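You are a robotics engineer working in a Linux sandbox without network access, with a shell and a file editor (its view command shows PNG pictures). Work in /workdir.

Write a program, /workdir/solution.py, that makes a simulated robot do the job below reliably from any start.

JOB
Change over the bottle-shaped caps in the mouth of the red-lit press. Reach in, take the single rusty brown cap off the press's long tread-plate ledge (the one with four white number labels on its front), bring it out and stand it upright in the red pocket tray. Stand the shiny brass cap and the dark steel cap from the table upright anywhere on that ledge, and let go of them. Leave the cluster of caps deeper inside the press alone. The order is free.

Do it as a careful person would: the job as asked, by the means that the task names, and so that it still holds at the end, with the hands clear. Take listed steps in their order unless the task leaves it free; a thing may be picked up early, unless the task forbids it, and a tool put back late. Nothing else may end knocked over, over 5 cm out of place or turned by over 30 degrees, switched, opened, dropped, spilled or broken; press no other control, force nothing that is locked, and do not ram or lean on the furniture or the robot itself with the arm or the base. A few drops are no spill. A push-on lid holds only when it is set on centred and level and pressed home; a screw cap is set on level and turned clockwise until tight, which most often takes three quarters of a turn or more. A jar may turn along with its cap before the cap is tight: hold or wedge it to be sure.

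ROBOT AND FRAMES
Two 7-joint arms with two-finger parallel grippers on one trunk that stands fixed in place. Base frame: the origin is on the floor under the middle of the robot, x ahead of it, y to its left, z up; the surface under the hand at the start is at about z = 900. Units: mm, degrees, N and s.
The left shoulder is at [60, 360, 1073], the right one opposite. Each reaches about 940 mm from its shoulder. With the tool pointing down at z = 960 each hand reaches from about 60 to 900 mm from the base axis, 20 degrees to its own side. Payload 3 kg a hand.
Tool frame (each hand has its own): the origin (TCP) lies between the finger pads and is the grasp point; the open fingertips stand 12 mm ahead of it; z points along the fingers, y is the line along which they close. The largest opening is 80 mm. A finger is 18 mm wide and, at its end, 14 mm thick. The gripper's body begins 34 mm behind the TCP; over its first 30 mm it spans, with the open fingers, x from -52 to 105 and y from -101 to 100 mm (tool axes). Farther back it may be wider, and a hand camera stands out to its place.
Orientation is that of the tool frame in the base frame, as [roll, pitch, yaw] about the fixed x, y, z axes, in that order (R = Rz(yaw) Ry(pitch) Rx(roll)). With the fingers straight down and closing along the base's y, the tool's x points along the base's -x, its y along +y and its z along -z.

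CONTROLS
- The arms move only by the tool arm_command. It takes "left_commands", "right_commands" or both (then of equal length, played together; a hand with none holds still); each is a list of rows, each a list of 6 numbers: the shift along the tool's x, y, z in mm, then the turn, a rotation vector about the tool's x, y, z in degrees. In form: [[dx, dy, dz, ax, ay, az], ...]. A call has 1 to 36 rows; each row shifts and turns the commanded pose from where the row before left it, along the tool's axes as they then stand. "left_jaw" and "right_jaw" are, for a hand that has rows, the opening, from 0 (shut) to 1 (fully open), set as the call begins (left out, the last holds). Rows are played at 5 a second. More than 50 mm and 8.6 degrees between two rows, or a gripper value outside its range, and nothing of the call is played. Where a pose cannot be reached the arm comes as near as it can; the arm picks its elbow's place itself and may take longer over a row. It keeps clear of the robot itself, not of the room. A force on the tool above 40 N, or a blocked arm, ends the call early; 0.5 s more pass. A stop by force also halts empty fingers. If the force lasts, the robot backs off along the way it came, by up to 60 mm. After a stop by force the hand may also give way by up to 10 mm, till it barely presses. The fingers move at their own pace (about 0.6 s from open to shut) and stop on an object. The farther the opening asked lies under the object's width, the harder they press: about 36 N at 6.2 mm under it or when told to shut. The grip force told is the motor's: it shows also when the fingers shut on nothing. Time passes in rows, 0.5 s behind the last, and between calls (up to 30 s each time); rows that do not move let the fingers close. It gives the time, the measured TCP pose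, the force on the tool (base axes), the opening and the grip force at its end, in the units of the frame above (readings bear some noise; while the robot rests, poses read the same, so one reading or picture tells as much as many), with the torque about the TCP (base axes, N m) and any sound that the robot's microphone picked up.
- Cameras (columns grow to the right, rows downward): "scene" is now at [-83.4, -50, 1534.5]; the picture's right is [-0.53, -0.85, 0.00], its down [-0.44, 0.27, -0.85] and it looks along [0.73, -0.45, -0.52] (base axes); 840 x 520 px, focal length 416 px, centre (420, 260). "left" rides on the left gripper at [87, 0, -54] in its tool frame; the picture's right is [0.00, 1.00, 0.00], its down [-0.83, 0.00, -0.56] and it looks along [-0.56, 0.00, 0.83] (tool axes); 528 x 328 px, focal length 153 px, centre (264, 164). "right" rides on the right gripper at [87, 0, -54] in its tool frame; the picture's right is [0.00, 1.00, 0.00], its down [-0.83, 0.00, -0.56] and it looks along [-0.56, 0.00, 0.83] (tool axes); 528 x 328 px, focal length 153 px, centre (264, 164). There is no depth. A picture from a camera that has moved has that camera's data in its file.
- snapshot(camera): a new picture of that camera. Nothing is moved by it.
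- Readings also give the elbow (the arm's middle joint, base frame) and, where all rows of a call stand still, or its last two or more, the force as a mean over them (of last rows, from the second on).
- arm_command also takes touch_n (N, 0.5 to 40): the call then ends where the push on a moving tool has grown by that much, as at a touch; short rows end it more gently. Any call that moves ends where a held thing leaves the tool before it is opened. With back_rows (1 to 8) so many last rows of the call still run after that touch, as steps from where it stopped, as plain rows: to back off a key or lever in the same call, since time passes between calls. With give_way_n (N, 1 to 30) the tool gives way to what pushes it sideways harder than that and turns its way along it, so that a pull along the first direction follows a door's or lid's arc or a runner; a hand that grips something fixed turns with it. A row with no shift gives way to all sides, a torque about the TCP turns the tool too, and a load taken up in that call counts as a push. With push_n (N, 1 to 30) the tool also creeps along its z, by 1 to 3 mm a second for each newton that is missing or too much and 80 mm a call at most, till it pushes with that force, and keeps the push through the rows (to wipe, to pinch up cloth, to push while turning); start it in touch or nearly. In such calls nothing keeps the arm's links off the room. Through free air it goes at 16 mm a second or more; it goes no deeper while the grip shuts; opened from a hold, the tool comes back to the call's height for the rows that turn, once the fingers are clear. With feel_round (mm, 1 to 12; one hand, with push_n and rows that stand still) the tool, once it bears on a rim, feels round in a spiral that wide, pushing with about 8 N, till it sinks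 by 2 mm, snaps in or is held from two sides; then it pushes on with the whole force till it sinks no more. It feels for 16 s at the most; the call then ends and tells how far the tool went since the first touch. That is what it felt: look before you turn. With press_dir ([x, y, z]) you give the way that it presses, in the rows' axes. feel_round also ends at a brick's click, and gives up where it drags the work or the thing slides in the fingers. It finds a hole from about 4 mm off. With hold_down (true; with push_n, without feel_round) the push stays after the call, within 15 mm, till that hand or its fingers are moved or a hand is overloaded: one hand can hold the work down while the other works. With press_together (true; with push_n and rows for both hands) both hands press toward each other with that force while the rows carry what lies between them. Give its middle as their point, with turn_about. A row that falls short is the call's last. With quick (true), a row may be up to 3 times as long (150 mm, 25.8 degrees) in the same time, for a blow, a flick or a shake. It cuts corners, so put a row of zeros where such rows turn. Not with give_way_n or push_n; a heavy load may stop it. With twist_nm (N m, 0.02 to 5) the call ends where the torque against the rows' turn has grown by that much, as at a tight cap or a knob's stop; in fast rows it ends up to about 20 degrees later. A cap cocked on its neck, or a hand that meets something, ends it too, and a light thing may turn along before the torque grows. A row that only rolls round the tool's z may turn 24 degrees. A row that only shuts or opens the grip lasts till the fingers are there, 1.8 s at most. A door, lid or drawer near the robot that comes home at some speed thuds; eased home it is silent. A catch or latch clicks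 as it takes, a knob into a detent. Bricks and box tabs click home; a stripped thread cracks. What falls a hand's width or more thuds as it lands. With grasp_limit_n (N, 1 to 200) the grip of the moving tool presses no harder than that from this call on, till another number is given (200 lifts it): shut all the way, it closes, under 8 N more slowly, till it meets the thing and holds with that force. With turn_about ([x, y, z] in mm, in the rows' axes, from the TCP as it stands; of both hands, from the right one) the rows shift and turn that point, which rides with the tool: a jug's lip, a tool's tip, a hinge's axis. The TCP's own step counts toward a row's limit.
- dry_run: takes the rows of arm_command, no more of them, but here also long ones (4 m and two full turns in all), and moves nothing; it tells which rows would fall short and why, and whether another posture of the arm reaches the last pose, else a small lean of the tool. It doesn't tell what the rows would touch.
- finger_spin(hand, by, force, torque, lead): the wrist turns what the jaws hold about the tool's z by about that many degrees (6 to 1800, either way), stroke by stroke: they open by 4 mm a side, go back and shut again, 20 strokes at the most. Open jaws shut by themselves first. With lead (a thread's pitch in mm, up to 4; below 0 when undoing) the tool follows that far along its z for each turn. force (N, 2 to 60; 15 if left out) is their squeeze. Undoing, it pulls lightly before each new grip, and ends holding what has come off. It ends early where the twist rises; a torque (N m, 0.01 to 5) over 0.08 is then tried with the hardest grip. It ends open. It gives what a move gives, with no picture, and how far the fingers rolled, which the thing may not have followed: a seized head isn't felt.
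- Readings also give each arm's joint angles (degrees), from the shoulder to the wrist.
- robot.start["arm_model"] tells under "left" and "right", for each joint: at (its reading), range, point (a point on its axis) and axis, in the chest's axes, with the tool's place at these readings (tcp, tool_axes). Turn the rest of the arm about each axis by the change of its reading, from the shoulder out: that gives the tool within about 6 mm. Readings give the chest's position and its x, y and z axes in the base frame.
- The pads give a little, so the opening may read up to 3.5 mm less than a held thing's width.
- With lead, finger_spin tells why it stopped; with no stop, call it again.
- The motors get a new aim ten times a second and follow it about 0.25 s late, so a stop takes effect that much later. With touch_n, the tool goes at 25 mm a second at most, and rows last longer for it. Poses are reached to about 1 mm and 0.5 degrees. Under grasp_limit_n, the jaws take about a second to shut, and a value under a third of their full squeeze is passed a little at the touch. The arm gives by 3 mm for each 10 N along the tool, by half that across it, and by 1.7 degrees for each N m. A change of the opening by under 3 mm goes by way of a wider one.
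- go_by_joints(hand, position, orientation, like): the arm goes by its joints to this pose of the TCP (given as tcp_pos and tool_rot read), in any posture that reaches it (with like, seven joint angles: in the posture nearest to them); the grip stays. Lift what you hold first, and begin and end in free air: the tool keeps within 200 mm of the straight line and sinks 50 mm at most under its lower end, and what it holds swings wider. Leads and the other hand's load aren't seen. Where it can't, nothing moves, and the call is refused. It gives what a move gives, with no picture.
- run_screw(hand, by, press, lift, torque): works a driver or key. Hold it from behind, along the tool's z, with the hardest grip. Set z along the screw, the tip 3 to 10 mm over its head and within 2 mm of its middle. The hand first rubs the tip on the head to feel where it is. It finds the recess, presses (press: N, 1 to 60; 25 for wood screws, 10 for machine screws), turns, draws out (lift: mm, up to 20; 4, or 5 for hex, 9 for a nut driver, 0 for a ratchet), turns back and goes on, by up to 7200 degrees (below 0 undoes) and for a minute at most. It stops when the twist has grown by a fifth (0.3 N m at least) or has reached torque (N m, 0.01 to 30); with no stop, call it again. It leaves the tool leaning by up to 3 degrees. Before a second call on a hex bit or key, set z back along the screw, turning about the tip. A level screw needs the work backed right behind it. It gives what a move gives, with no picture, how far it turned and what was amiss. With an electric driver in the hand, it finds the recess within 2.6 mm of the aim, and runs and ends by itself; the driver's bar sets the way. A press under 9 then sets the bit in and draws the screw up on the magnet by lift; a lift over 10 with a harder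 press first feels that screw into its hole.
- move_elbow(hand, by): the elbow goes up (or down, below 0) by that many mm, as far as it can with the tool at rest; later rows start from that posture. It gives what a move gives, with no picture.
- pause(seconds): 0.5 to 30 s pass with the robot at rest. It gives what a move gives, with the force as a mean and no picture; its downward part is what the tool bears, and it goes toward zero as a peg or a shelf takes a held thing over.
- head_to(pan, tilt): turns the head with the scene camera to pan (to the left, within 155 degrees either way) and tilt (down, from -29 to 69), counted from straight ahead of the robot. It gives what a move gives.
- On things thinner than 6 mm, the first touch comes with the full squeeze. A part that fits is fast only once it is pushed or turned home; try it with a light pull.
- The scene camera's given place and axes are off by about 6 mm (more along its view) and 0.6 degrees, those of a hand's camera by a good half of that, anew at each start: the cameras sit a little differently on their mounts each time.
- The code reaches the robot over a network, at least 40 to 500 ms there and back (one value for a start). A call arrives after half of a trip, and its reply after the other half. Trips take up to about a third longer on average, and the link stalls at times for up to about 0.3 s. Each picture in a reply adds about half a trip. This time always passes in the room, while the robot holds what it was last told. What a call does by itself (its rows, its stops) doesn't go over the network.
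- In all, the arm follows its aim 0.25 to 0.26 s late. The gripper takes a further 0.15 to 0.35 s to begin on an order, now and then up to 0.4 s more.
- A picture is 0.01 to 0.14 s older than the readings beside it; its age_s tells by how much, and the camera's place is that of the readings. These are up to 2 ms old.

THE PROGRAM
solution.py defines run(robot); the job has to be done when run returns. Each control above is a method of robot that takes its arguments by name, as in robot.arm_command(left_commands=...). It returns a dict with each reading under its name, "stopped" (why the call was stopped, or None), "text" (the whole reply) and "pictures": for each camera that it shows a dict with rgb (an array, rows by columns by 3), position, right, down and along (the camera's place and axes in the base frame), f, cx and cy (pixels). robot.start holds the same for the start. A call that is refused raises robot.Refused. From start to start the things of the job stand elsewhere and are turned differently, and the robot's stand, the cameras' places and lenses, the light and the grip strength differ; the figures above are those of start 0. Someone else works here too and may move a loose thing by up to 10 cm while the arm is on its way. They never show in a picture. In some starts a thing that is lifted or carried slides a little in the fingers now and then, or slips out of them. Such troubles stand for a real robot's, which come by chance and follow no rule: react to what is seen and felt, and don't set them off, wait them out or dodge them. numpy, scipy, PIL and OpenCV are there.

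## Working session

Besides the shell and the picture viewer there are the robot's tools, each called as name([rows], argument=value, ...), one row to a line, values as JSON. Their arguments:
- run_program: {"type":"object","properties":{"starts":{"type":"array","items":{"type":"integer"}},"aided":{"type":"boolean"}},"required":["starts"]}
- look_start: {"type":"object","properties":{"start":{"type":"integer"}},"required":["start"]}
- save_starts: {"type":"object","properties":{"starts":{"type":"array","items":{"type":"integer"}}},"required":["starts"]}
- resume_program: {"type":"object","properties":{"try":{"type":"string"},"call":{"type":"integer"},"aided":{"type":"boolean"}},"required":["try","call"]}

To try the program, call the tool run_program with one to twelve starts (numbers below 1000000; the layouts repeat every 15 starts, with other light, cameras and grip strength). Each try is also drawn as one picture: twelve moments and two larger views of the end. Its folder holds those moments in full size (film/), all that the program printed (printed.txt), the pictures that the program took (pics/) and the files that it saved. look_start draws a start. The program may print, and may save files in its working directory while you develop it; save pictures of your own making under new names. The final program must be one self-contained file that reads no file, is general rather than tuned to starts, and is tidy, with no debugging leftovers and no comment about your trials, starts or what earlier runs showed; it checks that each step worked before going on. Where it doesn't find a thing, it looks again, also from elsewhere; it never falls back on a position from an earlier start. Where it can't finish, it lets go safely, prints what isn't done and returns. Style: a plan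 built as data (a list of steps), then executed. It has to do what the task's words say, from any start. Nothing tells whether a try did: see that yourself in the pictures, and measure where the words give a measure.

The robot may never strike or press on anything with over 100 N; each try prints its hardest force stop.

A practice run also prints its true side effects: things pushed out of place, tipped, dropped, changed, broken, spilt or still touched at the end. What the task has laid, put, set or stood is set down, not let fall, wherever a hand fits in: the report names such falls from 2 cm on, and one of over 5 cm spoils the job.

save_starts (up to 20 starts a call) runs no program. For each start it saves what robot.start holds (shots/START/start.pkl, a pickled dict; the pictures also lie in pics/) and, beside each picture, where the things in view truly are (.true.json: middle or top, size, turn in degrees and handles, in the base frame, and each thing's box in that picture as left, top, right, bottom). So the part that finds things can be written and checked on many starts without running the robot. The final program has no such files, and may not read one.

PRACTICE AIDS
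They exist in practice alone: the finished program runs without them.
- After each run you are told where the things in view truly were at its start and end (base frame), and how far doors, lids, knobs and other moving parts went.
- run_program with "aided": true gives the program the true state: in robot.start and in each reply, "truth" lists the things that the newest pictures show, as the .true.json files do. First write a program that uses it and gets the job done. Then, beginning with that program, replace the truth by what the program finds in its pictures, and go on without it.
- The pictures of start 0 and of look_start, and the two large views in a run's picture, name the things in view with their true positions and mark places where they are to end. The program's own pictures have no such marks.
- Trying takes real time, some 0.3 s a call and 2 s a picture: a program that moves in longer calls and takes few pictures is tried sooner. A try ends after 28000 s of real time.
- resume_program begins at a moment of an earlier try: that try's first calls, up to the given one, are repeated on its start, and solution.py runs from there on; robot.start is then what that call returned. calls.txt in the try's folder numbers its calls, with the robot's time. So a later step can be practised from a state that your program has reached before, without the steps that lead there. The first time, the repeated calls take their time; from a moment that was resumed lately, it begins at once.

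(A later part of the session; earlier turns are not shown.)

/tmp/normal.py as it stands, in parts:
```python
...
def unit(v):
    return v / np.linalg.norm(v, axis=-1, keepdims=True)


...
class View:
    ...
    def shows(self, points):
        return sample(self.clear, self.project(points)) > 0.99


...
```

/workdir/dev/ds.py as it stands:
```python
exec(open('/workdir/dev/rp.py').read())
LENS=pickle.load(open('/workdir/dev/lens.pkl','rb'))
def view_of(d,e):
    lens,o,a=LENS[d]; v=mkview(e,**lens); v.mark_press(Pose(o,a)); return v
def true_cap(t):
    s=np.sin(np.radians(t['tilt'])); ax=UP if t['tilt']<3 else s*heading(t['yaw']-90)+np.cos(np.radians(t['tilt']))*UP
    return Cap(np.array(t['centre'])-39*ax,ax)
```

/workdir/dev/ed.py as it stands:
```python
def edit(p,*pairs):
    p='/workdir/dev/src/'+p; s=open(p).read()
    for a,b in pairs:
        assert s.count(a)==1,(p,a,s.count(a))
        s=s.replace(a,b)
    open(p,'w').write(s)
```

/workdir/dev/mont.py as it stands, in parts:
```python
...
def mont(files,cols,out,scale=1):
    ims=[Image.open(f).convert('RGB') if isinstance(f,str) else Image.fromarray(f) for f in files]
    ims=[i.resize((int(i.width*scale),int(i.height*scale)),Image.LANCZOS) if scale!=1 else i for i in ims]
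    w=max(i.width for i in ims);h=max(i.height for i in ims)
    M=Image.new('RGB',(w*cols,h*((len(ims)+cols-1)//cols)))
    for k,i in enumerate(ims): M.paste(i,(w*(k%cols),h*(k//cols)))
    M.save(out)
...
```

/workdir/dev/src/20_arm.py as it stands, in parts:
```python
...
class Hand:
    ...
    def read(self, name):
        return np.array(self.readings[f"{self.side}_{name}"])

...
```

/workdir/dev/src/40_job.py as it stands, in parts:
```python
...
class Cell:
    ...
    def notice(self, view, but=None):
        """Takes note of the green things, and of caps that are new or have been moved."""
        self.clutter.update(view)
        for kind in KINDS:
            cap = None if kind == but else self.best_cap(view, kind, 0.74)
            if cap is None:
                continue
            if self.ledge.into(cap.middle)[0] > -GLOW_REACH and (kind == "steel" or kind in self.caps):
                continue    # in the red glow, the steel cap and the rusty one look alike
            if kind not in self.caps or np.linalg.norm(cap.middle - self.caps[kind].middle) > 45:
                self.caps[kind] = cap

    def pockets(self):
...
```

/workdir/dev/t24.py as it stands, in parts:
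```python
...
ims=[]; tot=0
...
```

```bash
cd /workdir/dev; cat src/30_view.py src/32_ledge.py
```

```text
# ---------------------------------------------------------------- pictures

class View:
    """A picture, its camera, and what of it the gripper hides.

    mount is the camera's error on its mount: a shift and a turn in the camera's own axes.
    grey is the colour in which the camera shows the table.
    """

    def __init__(self, picture, opening=None, mount=np.zeros(6), grey=np.full(3, 110.0)):
        self.grey = grey
        self.rgb = np.asarray(picture["rgb"], np.float32)[..., :3]
        axes = np.column_stack([picture["right"], picture["down"], picture["along"]])
        self.nominal = Pose(np.array(picture["position"], float), Rotation.from_matrix(axes).as_matrix())
        self.focal = picture["f"]
        self.centre = np.array([picture["cx"], picture["cy"]]) - 0.5
        self.remount(mount)
        self.clear = np.ones(self.rgb.shape[:2], np.float32)
        self.murky = self.glow = np.zeros_like(self.clear)
        if opening is not None:
            self.hide_gripper(opening)

    def remount(self, mount):
        self.mount = np.array(mount)
        turn = Rotation.from_rotvec(mount[3:], degrees=True).as_matrix()
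        self.camera = Pose(self.nominal.out_of(mount[:3]), self.nominal.axes @ turn)

    def hide_gripper(self, opening):
        tool = Pose(self.nominal.out_of(HAND_CAMERA.into(np.zeros(3))), self.nominal.axes @ HAND_CAMERA.axes.T)
        margin = 1.0 if self.mount.any() else 4.0
        for side in (-1, 1):
            for sections in zip(FINGER, FINGER[1:]):
                self.hide(tool.out_of([(x * (wide + margin), side * (opening / 2 + y), z)
                                       for z, inner, outer, wide in sections
                                       for x in (-1, 1) for y in (inner - margin, outer + margin)]))
        palm_edge = self.project(tool.out_of([31 + margin, 0, -40]))[1]
        self.clear[int(palm_edge):] = 0

    def hide(self, points):
        cv2.fillConvexPoly(self.clear, cv2.convexHull(np.round(self.project(points)).astype(np.int32)), 0)

    def mark_press(self, ledge):
        """Marks the table in the press's red glow, and the murky inside of the press, which has the colours of caps."""
        pixels = np.moveaxis(np.indices(self.clear.shape)[::-1], 0, -1)
        level = LEDGE_Z if self.camera.origin[2] > LEDGE_Z else TABLE_Z
        self.murky = np.float32(ledge.into(self.on_level(pixels, level))[..., 0] > LEDGE_HALF[0] + 4)
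        self.glow = np.float32(ledge.into(self.on_level(pixels, TABLE_Z))[..., 0] > -GLOW_REACH)

    def project(self, points):
        """Pixels of points; those behind the camera land far outside the picture."""
        local = self.camera.into(points)
        depth = local[..., 2:]
        return np.where(depth > 1, self.centre + self.focal * local[..., :2] / np.maximum(depth, 1), -1e4)

    def rays(self, pixels):
        flat = (np.asarray(pixels, float) - self.centre) / self.focal
        return np.concatenate([flat, np.ones_like(flat[..., :1])], -1) @ self.camera.axes.T

    def on_level(self, pixels, z):
        rays = self.rays(pixels)
        return self.camera.origin + rays * (z - self.camera.origin[2]) / np.minimum(rays[..., 2:], -1e-3)

    def shows(self, points):
        return sample(self.clear, self.project(points)) > 0.99


def sample(image, pixels):
    """The image's values at fractional pixels; zero outside it."""
    coordinates = np.moveaxis(pixels[..., ::-1], -1, 0)
    if image.ndim == 2:
        return map_coordinates(image, coordinates, order=1, prefilter=False)
    return np.stack([sample(layer, pixels) for layer in np.moveaxis(image, -1, 0)], -1)


def blur(image, sigma):
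    return cv2.GaussianBlur(image, (0, 0), sigma)


def ramp(values, zero, one):
    return np.clip((values - zero) / (one - zero), 0, 1)


def level_grid(middle, reach, step, z):
    """Points of a level square, indexed by x and y."""
    ticks = np.arange(-reach, reach + step / 2, step)
    x, y = np.meshgrid(middle[0] + ticks, middle[1] + ticks, indexing="ij")
    return np.stack([x, y, np.full_like(x, z)], -1)


def rectangle(middle, half, z, spacing, inset):
    """Points along the sides of a level rectangle, with the sides' directions."""
    points, directions = [], []
    for along, across in ((0, 1), (1, 0)):
        run = half[along] - inset
        for side in (-1, 1):
            for offset in np.linspace(-run, run, int(2 * run / spacing) + 1):
                point = np.array([*middle, z], float)
                point[along] += offset
                point[across] += side * half[across]
                points.append(point)
                directions.append(np.eye(3)[along])
    return np.array(points), np.array(directions)


def trace_lines(view, response, points, directions, reach):
    """Where a response peaks across model lines: the pixels, the lines' normals, and which were found."""
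    pixels = view.project(points)
    along = unit(view.project(points + directions) - pixels + 1e-9)
    normals = along[:, ::-1] * [1, -1]
    offsets = np.arange(-reach, reach + 0.01, 0.25)
    probes = pixels[:, None] + normals[:, None] * offsets[:, None]
    values = np.mean([response(probes + slide * along[:, None], normals[:, None]) for slide in (-1, 0, 1)], 0)
    best = np.argmax(values, 1)
    weights = np.maximum(values - 0.5 * values.max(1, keepdims=True), 0)
    weights *= np.abs(offsets - offsets[best][:, None]) < 1.6
    centres = weights @ offsets / (weights.sum(1) + 1e-9)
    found = (best > 0) & (best < len(offsets) - 1) & (values.max(1) > 0.04) & (sample(view.clear, probes).min(1) > 0.99)
    return pixels + normals * centres[:, None], normals, found


def robust_fit(residuals, start, spread, noise=0.3):
    """Least squares that ignores stray residuals; spread is how far each value may be expected from zero."""
    values = np.array(start, float)
    for width in (8, 5, 3, 2, 2):
        now = residuals(values) / noise
        slopes = np.column_stack([(residuals(values + 0.01 * e) / noise - now) / 0.01 for e in np.eye(len(values))])
        weighted = slopes / (1 + (now[:, None] / width) ** 2)
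        values -= np.linalg.solve(weighted.T @ slopes + np.diag(spread ** -2.0), weighted.T @ now + values / spread ** 2)
    return values


def line_errors(view, frame, traced):
    points, pixels, normals = traced
    return ((view.project(frame.out_of(points)) - pixels) * normals).sum(1)


def nudged(pose, change):
    return Pose(pose.origin + [change[0], change[1], 0], about_z(change[2]) @ pose.axes)


def refit(view, frame, traced):
    """A level frame, shifted and turned so that its lines fall on the traced ones."""
    spread = np.array([9.0, 9.0, 5.0])
    return nudged(frame, robust_fit(lambda v: line_errors(view, nudged(frame, v), traced), np.zeros(3), spread))


# -------------------------------------------------------------------- tray

TRAY_RIMS = [np.vstack(part) for part in zip(*[rectangle(pocket, POCKET_HALF, POCKET_RIM, 4, 4) for pocket in POCKETS])]
MOUNT_SPREAD = np.array([4.0, 4.0, 6.0, 0.6, 0.6, 0.6])


def redness(view):
    """1 on the tray's red, 0 on the grey table."""
    red, green, blue = np.moveaxis(blur(view.rgb, 0.8) + 4, -1, 0)
    return ramp(np.log(red / np.maximum(green, blue)), 0.3, 0.55)


def spot_tray(view):
    """The rough place of the red tray in a picture from afar, or None."""
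    grid = level_grid((400, 0), 1000, 5, TABLE_Z + 15)[120:270]
    pixels = view.project(grid)
    red = (sample(redness(view) * view.clear, pixels) > 0.5).astype(np.uint8)
    red = cv2.morphologyEx(red, cv2.MORPH_OPEN, np.ones((5, 5), np.uint8))
    count, labels, stats, _ = cv2.connectedComponentsWithStats(red)
    detail = sample(np.abs(blur(view.rgb[..., 0], 0.7) - blur(view.rgb[..., 0], 2.5)) / (view.rgb[..., 0] + 20), pixels)
    blobs = [labels == k for k in range(1, count) if 350 < stats[k, cv2.CC_STAT_AREA] < 2200]
    blobs = [blob for blob in blobs if detail[blob].mean() > 0.04]
    if not blobs:
        return None
    middle = grid[max(blobs, key=np.sum)].mean(0)
    return Pose.level(middle[0], middle[1], TABLE_Z, 0)


def match_tray(view, near):
    """The tray's pose to a few mm, from the pattern of its rims within reach of a place, or None."""
    step, size = 2.0, 70
    grid = level_grid(near.origin, 290, step, TABLE_Z + POCKET_RIM)
    pixels = view.project(grid)
    red, clear = sample(redness(view), pixels), sample(view.clear, pixels) > 0.99
    bright = np.log(sample(view.rgb[..., 0], pixels) + 8)
    ridges = np.clip(blur(bright, 0.7) - blur(bright, 2.0), -0.15, 0.15) * red * clear
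    paint = (red - 0.5) * clear
    patch = level_grid((0, 0), size * step, step, 0)
    best = (-np.inf, None)
    for yaw in np.arange(-90, 90, 3.0):
        local = np.abs(patch @ about_z(yaw))[..., :2]
        off_rim = np.min([np.abs(np.abs(local - pocket).max(-1) - POCKET_HALF[0]) for pocket in POCKETS], 0)
        rims = np.exp(-(off_rim / 2.5) ** 2)
        inside = (local < TRAY_BODY_HALF).all(-1)
        score = (cv2.matchTemplate(np.float32(ridges), np.float32(rims / rims.sum() / 0.15), cv2.TM_CCORR)
                 + cv2.matchTemplate(np.float32(paint), np.float32(inside / inside.sum()), cv2.TM_CCORR))
        row, column = np.unravel_index(np.argmax(score), score.shape)
        if score[row, column] > best[0]:
            best = (score[row, column], Pose.level(*grid[row + size, column + size, :2], TABLE_Z, yaw))
    return best[1] if best[0] > 0.2 else None


def trace_rims(view, tray, reach):
    bright = np.log(blur(view.rgb @ np.float32([0.6, 0.3, 0.1]), 0.5) + 8)

    def ridge(pixels, normals):
        flanks = sample(bright, pixels + 2 * normals) + sample(bright, pixels - 2 * normals)
        return sample(bright, pixels) - flanks / 2

    points, directions = TRAY_RIMS
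    pixels, normals, found = trace_lines(view, ridge, tray.out_of(points), directions @ tray.axes.T, reach)
    return points[found], pixels[found], normals[found]


def find_tray(view, near):
    """The tray's exact pose in a hand picture, or None."""
    tray = match_tray(view, near)
    if tray is None:
        return None
    for reach in (4, 2.5):
        traced = trace_rims(view, tray, reach)
        tray = refit(view, tray, traced)
    tolerance = 0.7 if view.mount.any() else 2.0
    return tray if np.sum(np.abs(line_errors(view, tray, traced)) < tolerance) > 60 else None


def calibrate(sightings):
    """From (view, tray) pairs seen from different sides: the camera's mount error, the tray, and the misfit in pixels."""
    for view, _ in sightings:
        view.remount(np.zeros(6))
    traces = [(view, trace_rims(view, tray, 4)) for view, tray in sightings]
    tray, values = sightings[-1][1], np.zeros(9)

    def errors(trial):
        moved = nudged(tray, trial[6:])
        for view, _ in traces:
            view.remount(trial[:6])
        return np.concatenate([line_errors(view, moved, traced) for view, traced in traces])

    for (view, traced), (_, seen) in zip(traces, sightings):
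        if abs(seen.yaw - tray.yaw) > 90:
            traced[0][:, :2] *= -1
    for _ in range(2):
        values = robust_fit(errors, values, np.r_[MOUNT_SPREAD, 20, 20, 5])
        errors(values)
        traces = [(view, trace_rims(view, nudged(tray, values[6:]), 2.5)) for view, _ in traces]
    tray = nudged(tray, values[6:])
    return values[:6], tray, max(np.median(np.abs(line_errors(view, tray, traced))) for view, traced in traces)


def table_grey(view, near):
    """The colour in which a camera shows the bare table."""
    points = level_grid(near, 200, 8, TABLE_Z)
    colours = sample(view.rgb, view.project(points[view.shows(points)]))
    return np.median(colours[np.ptp(np.log(colours + 4), axis=1) < 0.27], 0)


# ------------------------------------------------------------------- ledge

LABELS = np.array([(-75.0, y, -17.5) for y in (447.0, 152.0, -127.0, -414.0)])
LABEL_HALF = np.array([0.0, 63.5, 27.5])


def whiteness(view):
    """Brightness, with the writing on the labels wiped out."""
    return np.log(cv2.morphologyEx(blur(view.rgb.min(-1), 0.6), cv2.MORPH_CLOSE, np.ones((5, 5))) + 8)


def match_ledge(view, x_range, y_range, least_labels):
    """The ledge's rough pose from the row of white labels on its front, or None."""
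    white = whiteness(view) * view.clear
    inside = [(0, y, z) for y in (-50, 0, 50) for z in (-15, 15)]
    beside = [(0, y, z) for y in (-77, 77) for z in (-15, 15)]
    probes = LABELS[:, None] + np.array(inside + beside)
    x, y = np.meshgrid(np.arange(*x_range, 10.0), np.arange(*y_range, 10.0))
    origins = np.column_stack([x.ravel(), y.ravel(), np.full(x.size, LEDGE_Z)])
    best = (0, None)
    for yaw in np.arange(-15, 16, 3.0):
        values = sample(white, view.project(origins[:, None, None] + probes @ about_z(yaw).T))
        contrast = np.clip(values[..., :6].min(-1) - values[..., 6:].mean(-1), 0, 0.7) * (values.min(-1) > 1)
        score = contrast.sum(1) * ((contrast > 0.3).sum(1) >= least_labels)
        if score.max() > best[0]:
            best = (score.max(), Pose.level(*origins[np.argmax(score)], yaw))
    return best[1]


def find_ledge(view, near):
    """The ledge's exact pose in a hand picture, or None."""
    x, y, _ = near.origin
    ledge = match_ledge(view, (x - 100, x + 100), (y - 100, y + 100), 2)
    if ledge is None:
        return None
    white = whiteness(view)

    def edge(pixels, normals):
        return np.abs(sample(white, pixels + normals) - sample(white, pixels - normals))

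    flat, directions = rectangle((0, 0), LABEL_HALF[1:], 0, 10, 8)
    points = (LABELS[:, None] + np.roll(flat, 1, 1)).reshape(-1, 3)
    directions = np.tile(np.roll(directions, 1, 1), (len(LABELS), 1))
    for reach in (5, 3):
        pixels, normals, found = trace_lines(view, edge, ledge.out_of(points), directions @ ledge.axes.T, reach)
        traced = points[found], pixels[found], normals[found]
        ledge = refit(view, ledge, traced)
    return ledge if np.sum(np.abs(line_errors(view, ledge, traced)) < 1.5) > 30 else None
```

```bash
cd /workdir/dev; cat src/34_caps.py src/38_routes.py; cat t24.py; cat build.sh
```

```text
# -------------------------------------------------------------------- caps

CAP_PROFILE = np.array([(0, 18.2), (50, 18.2), (54, 17), (58, 14.5), (61, 11), (62.5, 9), (64, 9), (64.5, 7), (78, 7)]).T
CAP_PARTS = [(4.0, 63.0), (62.0, 78.0)]
# How far inside the outlines of body and neck their colour ends; the steel cap's neck is bare, bright metal.
COLOUR_INSETS = {"rusty": (0.0, 0.0), "brass": (0.5, 0.5), "steel": (1.5, -1.0)}
BORE_RADIUS = 2.6
NECK_RADIUS = 7.0
RESTING_BONUS = 0.04    # a cap that stands or lies flat is likelier than one that leans on something

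# The ways in which a cap's pose may be varied in a fit: shifts and turns, by columns.
SLIDES = np.eye(6)[:, :2]
SLIDES_AND_SWIVELS = np.eye(6)[:, [0, 1, 5]]
MOVES_FREELY = np.eye(6)


def tints(view):
    """Red over green, green over blue, and brightness, as logarithms and against the table's grey."""
    red, green, blue = np.moveaxis(np.log((blur(view.rgb, 0.7) + 4) / (view.grey + 4)), -1, 0)
    return red - green, green - blue, green


def cap_colour(view, kind, height):
    """For each pixel, from 0 to 1, how much it has that cap's colour in the light at a height."""
    red, yellow, bright = tints(view)
    on_ledge = height > LEDGE_Z - 50
    glow = 0.0 if on_ledge else view.glow
    if kind == "rusty":
        return (ramp(yellow - 0.08 * red, 0.11, 0.19) * ramp(red - yellow, -0.08, 0.0)
                * ramp(red - 0.6 * glow, 1.1, 0.9) * ramp(yellow, 0.8, 0.7) * ramp(bright, -0.15, -0.35))
    if kind == "brass":
        return ramp(yellow - 0.3 * red, 0.22, 0.42) * ramp(yellow - 0.4 * red, 1.3, 1.1) * ramp(red, -0.15, -0.05)
    dark_or_olive = np.maximum(ramp(bright, -0.15, -0.35), ramp(yellow - np.abs(red), 0.09, 0.15) * (bright < 0.5))
    return (ramp(yellow - 0.1 * red, 0.11, 0.19) * ramp(yellow, 0.45, 0.38)
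            * ramp(red, -0.22, -0.12) * ramp(red - 0.9 * (glow + on_ledge), 0.4, 0.2) * dark_or_olive)


def varied(cap, twist):
    return Cap.around(cap.middle + twist[:3], Rotation.from_rotvec(twist[3:], degrees=True).apply(cap.axis))


class Patch:
    """Rays of a view through a square around a place, and how much of a cap's colour each one meets."""

    def __init__(self, view, kind, middle, reach=66.0, step=3.0):
        self.eye, self.bare_neck = view.camera.origin, kind == "steel"
        self.insets = np.array(COLOUR_INSETS[kind])[:, None]
        ahead = unit(middle - self.eye)
        right = unit(np.cross(view.camera.axes[:, 1], ahead))
        points = middle + level_grid((0, 0), reach, step, 0)[..., :2] @ [right, np.cross(ahead, right)]
        colour = sample(cap_colour(view, kind, middle[2]), view.project(points))
        if not self.bare_neck:
            colour = cv2.morphologyEx(colour, cv2.MORPH_CLOSE, cv2.getStructuringElement(cv2.MORPH_ELLIPSE, (5, 5)))
        shown = view.shows(points)
        self.rays, self.colour = unit(points[shown] - self.eye), colour[shown]
        self.trust = 1 - 0.75 * sample(view.murky, view.project(points[shown]))
        white = np.log(sample(view.rgb.min(-1), view.project(points)) + 4)
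        self.glint = ramp(white[shown] - np.median(white), 0.15, 0.5)

    def outlines(self, cap, softness):
        """How much each ray lies within the outlines of the body and of the neck."""
        eye = self.eye - cap.foot
        ranges = (self.rays @ (cap.middle - self.eye))[:, None] + np.linspace(-42, 42, 29)
        height = eye @ cap.axis + ranges * (self.rays @ cap.axis)[:, None]
        radial = np.sqrt(np.abs(eye @ eye + ranges * (ranges + 2 * (self.rays @ eye)[:, None]) - height ** 2))
        beside = radial - np.interp(height, *CAP_PROFILE)
        gaps = [np.maximum(beside, np.maximum(low - height, height - high)).min(1) for low, high in CAP_PARTS]
        return 0.5 - 0.5 * np.tanh((np.array(gaps) + self.insets) / softness)

    def expected(self, cap, softness):
        """The colour that each ray would meet on this cap."""
        body, neck = self.outlines(cap, softness)
        if not self.bare_neck:
            return np.maximum(body, neck)
        return body * (1 - neck) if (self.eye - cap.top) @ cap.axis > 0 else body

    def errors(self, cap, softness):
        """Colour that is missing within the cap's outline, and (below zero) colour that is found outside it."""
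        errors = self.expected(cap, softness) - self.colour
        return np.where(errors > 0, errors, errors * self.trust)

    def agreement(self, cap):
        """1 where the cap's outline holds all of the colour and nothing else."""
        expected = self.expected(cap, 1.0)
        both = np.minimum(expected, self.colour)
        return 2 * both.sum() / ((expected + both + self.trust * (self.colour - both)).sum() + 5)

    def merit(self, cap):
        """The agreement, and a bonus if a bare neck glints where it should: that tells neck from foot."""
        bare = self.outlines(cap, 1.0)[1] * (1 - self.expected(cap, 1.0))
        return self.agreement(cap) + 0.25 * (bare @ self.glint) / (bare.sum() + 3) * self.bare_neck


def fit_cap(patches, cap, freedoms, softnesses=(8, 6, 4, 3, 2, 1.5, 1.5)):
    """The cap's pose that best explains the patches, and the poorest agreement among them."""
    def errors(trial, softness):
        return np.concatenate([patch.errors(trial, softness) for patch in patches])

    for softness in softnesses:
        now = errors(cap, softness)
        slopes = np.column_stack([(errors(varied(cap, 0.3 * way), softness) - now) / 0.3 for way in freedoms.T])
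        weighted = slopes * np.where(now > 0, 0.5, 1.0)[:, None]
        change = np.linalg.solve(weighted.T @ slopes + 2e-3 * np.eye(freedoms.shape[1]), weighted.T @ now)
        cap = varied(cap, -freedoms @ change)
    return cap, min(patch.agreement(cap) for patch in patches)


def blobs(colour):
    """The middle pixels and areas of the spots of a colour."""
    count, _, stats, middles = cv2.connectedComponentsWithStats(np.uint8(blur(colour, 1.5) > 0.5))
    return [(middles[k], stats[k, cv2.CC_STAT_AREA]) for k in range(1, count)]


def resting_caps(view, kind, level, space):
    """The caps that may stand or lie at a level, inside a space, as (cap, agreement)."""
    found, colour = [], cap_colour(view, kind, level)
    for pixel, area in blobs(colour * view.clear * (1 - view.murky)):
        middle = view.on_level(pixel, level + 25)
        local = view.camera.into(middle)
        size = area * local[2] ** 3 / np.linalg.norm(local) / view.focal ** 2
        if space.distance(middle) > 0 or not 200 < size < 4500:
            continue
        patches = [Patch(view, kind, middle, step=4.0)]
        found.append(fit_cap(patches, Cap(view.on_level(pixel, level + 34) - 34 * UP, UP), SLIDES))
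        lying = view.on_level(pixel, level + CAP_RADIUS)
        guess = max((Cap(lying - 32 * heading(yaw), heading(yaw)) for yaw in range(0, 360, 20)), key=patches[0].agreement)
        found += [fit_cap(patches, start, SLIDES_AND_SWIVELS) for start in (guess, Cap(guess.top, -guess.axis))]
    return found


def cap_from_views(views, kind, near):
    """The pose, however it leans, of a cap that was seen from several sides, and the agreement."""
    patches = [Patch(view, kind, near.middle, step=2.5) for view in views]

    def fitted(middle, axis, freedoms, bonus=0.0):
        cap, agreement = fit_cap(patches, Cap.around(middle, axis), freedoms)
        return bonus + np.mean([patch.merit(cap) for patch in patches]), cap, agreement

    axes = [near.axis, -near.axis] + [unit(heading(yaw) + 0.3 * UP) for yaw in range(0, 360, 90)]
    free = max((fitted(near.middle, axis, MOVES_FREELY) for axis in axes), key=itemgetter(0))
    flat = heading(azimuth_of(free[1].axis))
    floor = free[1].middle * LEVEL + UP * (LEDGE_Z if near.middle[2] > LEDGE_Z else TABLE_Z)
    resting = [fitted(floor + CAP_RADIUS * UP, way * flat, SLIDES_AND_SWIVELS, RESTING_BONUS) for way in (1, -1)]
    resting.append(fitted(floor + CAP_HEIGHT / 2 * UP, UP, SLIDES, RESTING_BONUS))
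    return max(resting + [free], key=itemgetter(0))[1:]


def find_top(view, cap, sideways, lengthways=0.0):
    """The middle of a cap's top face, seen from close above, by the rims of its bore and neck; or None.

    It is looked for within so many mm of where cap has it, across and along the line of sight.
    """
    bright = np.log(blur(view.rgb.mean(-1), 0.5) + 8)
    top = cap.top
    sight = unit(top - view.camera.origin)
    across = unit(np.cross(cap.axis, view.camera.axes[:, 1]))
    face = np.array([across, np.cross(cap.axis, across)])
    spokes = np.array([heading(angle)[:2] for angle in range(0, 360, 15)]) @ face

    def step_at(tops, radius):
        inner, outer = (sample(bright, view.project(tops[:, None] + spokes * (radius + d))) for d in (-0.45, 0.45))
        return np.tanh((outer - inner) / 0.25)

    for reach, depth, step in ((sideways, lengthways, 0.5), (0.6, 0.0, 0.1)):
        flat = level_grid((0, 0), reach, step, 0)[..., :2].reshape(-1, 2) @ face
        tops = np.vstack([top + flat + sight * d for d in np.arange(0, depth + 1, 5.0)])
        bore, rim = step_at(tops, BORE_RADIUS).mean(1), np.abs(step_at(tops, NECK_RADIUS)).mean(1)
        best = np.argmax(bore + rim)
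        top = tops[best]
    if bore[best] < 0.6 or rim[best] < 0.4:
        return None
    sight = top - view.camera.origin
    return top - sight * ((top - cap.top) @ cap.axis) / (sight @ cap.axis)


def held_cap(view, kind, tool, before):
    """Where a cap sits in the fingers, given where it sat before (both in the tool frame); or None."""
    cap = before.out_of(tool)
    top = find_top(view, cap, 4)
    if top is not None and abs((top - cap.top) @ np.cross(tool.axes[:, 1], cap.axis)) < 1.8:
        return cap.shifted(top - cap.top).into(tool)
    top = find_top(view, cap, 16, 20)
    if top is None:
        return None
    patch = Patch(view, kind, cap.foot + 50 * cap.axis, 40, 1.5)
    sight = unit(top - view.camera.origin)
    axes = Rotation.from_rotvec(np.outer(np.arange(-39, 40, 3), tool.axes[:, 1]), degrees=True).apply(cap.axis)
    slid = [Cap(top + sight * depth - axis * CAP_HEIGHT, axis) for depth in range(-4, 29, 2) for axis in axes]
    return max(slid, key=patch.agreement).into(tool)


class Clutter:
    """The green things on the table (a sponge, another tray), mapped as an obstacle."""
    REACH, STEP = 900.0, 6.0

    def __init__(self, middle):
        self.grid = level_grid(middle, self.REACH, self.STEP, TABLE_Z + 20)
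        self.taken = np.zeros(self.grid.shape[:2], np.uint8)
        self.nearest = np.full(self.taken.shape, self.REACH)

    def update(self, view):
        red, yellow, bright = tints(view)
        green = (red < -0.2) & (yellow > 0.12) & (bright < 0.25)
        bare = (np.abs(red) < 0.1) & (np.abs(yellow) < 0.08)
        seen = view.shows(self.grid) & (unit(view.camera.origin - self.grid)[..., 2] > 0.55)
        for colour, taken in ((bare, 0), (green, 1)):
            cells = np.uint8(sample(np.float32(colour), view.project(self.grid)) > 0.5)
            self.taken[seen & (cv2.morphologyEx(cells, cv2.MORPH_OPEN, np.ones((3, 3))) > 0)] = taken
        if self.taken.any():
            self.nearest = distance_transform_edt(1 - self.taken) * self.STEP

    def distance(self, points):
        cells = np.clip((points - self.grid[0, 0])[..., :2] / self.STEP, 0, len(self.grid) - 1)
        beside, above = sample(self.nearest, cells[..., ::-1]), points[..., 2] - TABLE_Z - TRAY_HEIGHT
        return np.where(beside > 0, np.hypot(beside, np.maximum(above, 0)), above)


# ------------------------------------------------------------------ routes
# Each function offers routes to choose from, as (list of tool poses, penalty).

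GRIP_HEIGHT = 45.0
NECK_GRIP_HEIGHT = 82.0
TILT_PENALTIES = {45: 0, 50: 1, 55: 3, 60: 6, 38: 12, 28: 50}
LIFT = 42.0


def backed(pose):
    """Drawn back along the fingers: clear of a cap, and with the camera above it."""
    return pose.shifted(-100 * pose.axes[:, 2] + 10 * UP)


def raised(pose):
    """Drawn back, and so high that a held cap passes over standing ones."""
    return backed(pose).shifted(30 * UP)


def ducked(pose):
    """Drawn back almost level, so as to come out from under the ledge."""
    return pose.shifted(-170 * heading(azimuth_of(pose.axes[:, 2])) + 30 * UP)


def viewing(target, azimuth, dip, distance):
    """The tool pose from which the camera looks at a target, and sees it above the fingers."""
    axes = tilted(azimuth, 112 - dip)
    eye = target - distance * (np.cos(np.radians(dip)) * heading(azimuth) - np.sin(np.radians(dip)) * UP)
    return Pose(eye - axes @ HAND_CAMERA.origin, axes)


def view_routes(target, azimuth, dip, distance, spread=40):
    return [([viewing(target, azimuth + turn, dip - flatter, distance)], 0.4 * abs(turn) + 0.8 * flatter)
            for turn in np.linspace(-spread, spread, 9) for flatter in (0, 10, 20)]


def close_view_routes(target, obstacles, azimuth, dip):
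    """Views from all round that have a free line of sight; those from an azimuth and a dip are best."""
    offers = []
    for turn, slope, distance in product(range(-180, 180, 20), (85, 70, 60, 50, 40, 30), (210, 290)):
        pose = viewing(target, azimuth + turn, slope, distance)
        sight = target + np.linspace(0.25, 1, 12)[:, None] * (pose.out_of(HAND_CAMERA.origin) - target)
        if room(obstacles, sight).min() > 15:
            offers.append(([pose], 0.1 * abs(turn) + 0.8 * abs(slope - dip) + 0.2 * distance))
    return offers


def grip_height(held):
    return -held.foot @ held.axis


def standing_tilt(held):
    """The tilt of the tool at which a held cap is upright."""
    return np.degrees(np.arctan2(held.axis[0], -held.axis[2]))


def regrips_needed(held, kind):
    """0 if a cap so held can go to its place; 1 if it has to be stood on the table first; 2 if laid there."""
    room_below = ((OPEN_HAND[:, :3] - held.foot) @ held.axis - OPEN_HAND[:, 3]).min()
    if abs(held.axis[1]) > 0.1 or room_below < 7:
        return 2
    tilt = standing_tilt(held)
    camera_above, camera_below = 33 < tilt < 66 and room_below > 21, -50 < tilt < -33
    if kind == "rusty":     # it goes into a pocket only if it sits firmly and the camera sees its top
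        return 0 if camera_above and grip_height(held) < 60 else 1
    return 0 if camera_above or camera_below else 1


def clears_palm(held):
    heights, radii = CAP_PROFILE
    return (held.foot[2] + heights * held.axis[2] - radii * np.hypot(*held.axis[:2])).min() > -31


def grasp_routes(cap, kind):
    """Ways to pick a cap up: hover, grasp, lift, draw back."""
    if cap.upright:
        grasps = [(Pose(cap.foot + GRIP_HEIGHT * cap.axis, tilted(azimuth, tilt)), penalty)
                  for azimuth, (tilt, penalty) in product(range(0, 360, 10), TILT_PENALTIES.items())]
    else:
        grasps = []
        square = product((0,), range(-28, 61, 4), (49, 38, 26, 14))
        askew = product((-15, 15, -25, 25, -35, 35, -45, 45), range(-20, 61, 10), (28,))
        for (skew, tilt, height), way, above in product(chain(square, askew), (0, 180), (2, 6)):
            axes = tilted(azimuth_of(cap.axis) + way + skew, tilt)
            grasp = Pose(cap.foot + height * cap.axis + above * UP, axes)
            held = cap.into(grasp)
            regrips = regrips_needed(held, kind)
            penalty = 45 * regrips + 0.3 * abs(tilt) * (regrips == 2) + abs(skew) + above + 9 * (height < 20)
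            if clears_palm(held):
                grasps.append((grasp, penalty))
    high = [([backed(grasp), grasp, grasp.shifted(LIFT * UP), raised(grasp)], penalty) for grasp, penalty in grasps]
    low = [([ducked(grasp), grasp, grasp.shifted(12 * UP), ducked(grasp)], penalty + 70)
           for grasp, penalty in grasps if grasp.axes[2, 0] > 0.45]
    return high + low


def nudge_routes(cap, obstacles, toward):
    """Ways to push a lying cap into the open with shut fingers: hover, beside it, pushed, drawn back."""
    routes = []
    outline = cap.foot + np.outer((10, 30, 50), cap.axis) + 5 * UP
    across = heading(azimuth_of(cap.axis) + 90)
    for turn, length in product((0, 90, 180, 270), (35, 60, 90, 130)):
        azimuth = azimuth_of(cap.axis) + turn
        push = length * heading(azimuth)
        passing = room(obstacles, outline + np.linspace(0, 1, 8)[:, None, None] * push).min(1)
        if passing.min() < min(passing[0] - 3, CAP_RADIUS):
            continue
        finger_room = room(obstacles, cap.middle + push + np.outer((-35, 35), across) + 15 * UP).min()
        penalty = 0.1 * length + 2 * max(30 - finger_room, 0) + 0.1 * np.linalg.norm(cap.middle + push - toward)
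        beside = cap.middle + 2 * UP - (22 + (CAP_RADIUS if turn % 180 else CAP_HEIGHT / 2)) * heading(azimuth)
        for lean, tilt in [(0, 0), (0, 20), (0, 45), (180, 0), (180, -20), (90, 0), (90, 35), (-90, 0), (-90, 35)]:
            start = Pose(beside, tilted(azimuth + lean, tilt))
            end = start.shifted(push + 8 * heading(azimuth))
            routes.append(([backed(start), start, end, backed(end.shifted(-15 * heading(azimuth)))], penalty))
    return routes


def setting_route(pose):
    """The way to set a cap down: draw near, hover, set down."""
    return [raised(pose), pose.shifted(LIFT * UP), pose]


def standing_routes(held, spots, azimuths=range(0, 360, 15)):
    """Ways to stand a held cap on one of some (place, penalty), with the fingers pointing toward an azimuth."""
    tilt = standing_tilt(held)
    turns = [tilted(azimuth + 180 * (tilt < 0), tilt) for azimuth in azimuths]
    return [(setting_route(Pose(spot - axes @ held.foot, axes)), penalty) for spot, penalty in spots for axes in turns]


def laying_routes(held, spots):
    """Ways to lay a held cap on one of some (place, penalty); it is best picked up with its neck toward the press."""
    turns = [tilted(azimuth, standing_tilt(held) % 180 - 90) for azimuth in range(0, 360, 20)]
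    return [(setting_route(Pose(spot + CAP_RADIUS * UP - axes @ held.middle, axes)),
             penalty + 0.4 * abs(azimuth_of(axes @ held.axis))) for spot, penalty in spots for axes in turns]


exec(open('/workdir/dev/ds.py').read())
# what notice would do wrongly, over all recorded views
ims=[]; tot=0
for d in LENS:
    if d<'010': continue
    lens,o,a=LENS[d]; ledge=Pose(o,a); known={}
    for n,st,e in snaps(d):
        if side(e)=='scene': continue
        T=truecaps(e); known.update({k:true_cap(t) for k,t in T.items()})
        if not('_look_from' in st or st[1] in('_pick',) or '_hover' in st) or 'calibrate_camera' in st: continue
        if side(e)!=('left' if d.endswith('36') else 'right'): continue
        v=view_of(d,e); cell=Cell(Pose(np.array([300.,-400,900]),np.eye(3)),ledge); cell.caps=dict(known); tot+=1
        for k in KINDS:
            if k not in known or np.linalg.norm(known[k].middle-toolpose(e).origin)<40: continue
            c=cell.best_cap(v,k,0.74)
            if c is None or ledge.into(c.middle)[0]>-GLOW_REACH: continue
            if np.linalg.norm(c.middle-known[k].middle)>45:
                print(d,n,k,st[1:3],'seen',c.middle.round(),c.upright,'true',known[k].middle.round(),'range',np.linalg.norm(v.camera.origin-c.middle).round(),'dip',np.degrees(np.arcsin(unit(v.camera.origin-c.middle)[2])).round())
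                im=np.uint8(np.clip(v.rgb*1.3,0,255)); cv2.circle(im,tuple(v.project(c.middle).astype(int).tolist()),16,(0,255,255),1); ims.append(im)
print(tot); mont(ims[:9],3,'/tmp/a.png',0.85)
#!/bin/bash
cd /workdir/dev
python - "$@" <<'P'
import sys,glob
s="\n\n\n".join(open(f).read().strip("\n") for f in sorted(glob.glob('src/*.py')))+"\n"
if len(sys.argv)>1: s+=open('devwrap.py').read()
compile(s,'solution.py','exec'); open('/workdir/solution.py','w').write(s); print(len(s.splitlines()),'lines')
P
```

```bash
cd /workdir/dev; python - <<'P'
exec(open('/workdir/dev/ed.py').read())
edit('40_job.py',
("""            if kind not in self.caps or np.linalg.norm(cap.middle - self.caps[kind].middle) > 45:
                self.caps[kind] = cap
""","""            well_seen = unit(view.camera.origin - cap.middle)[2] > 0.55 and view.shows([cap.foot, cap.top]).all()
            if kind not in self.caps or (well_seen and np.linalg.norm(cap.middle - self.caps[kind].middle) > 45):
                self.caps[kind] = cap
"""))
s=open('t24.py').read()
s=s.replace("if np.linalg.norm(c.middle-known[k].middle)>45:","if np.linalg.norm(c.middle-known[k].middle)>45 and unit(v.camera.origin - c.middle)[2] > 0.55 and v.shows([c.foot, c.top]).all():").replace("; mont(ims[:9],3,'/tmp/a.png',0.85)","")
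open('t24.py','w').write(s)
P
./build.sh dev; time python t24.py
```

```text
1711 lines
376
real	1m25.240s
user	1m21.635s
sys	0m3.835s
```

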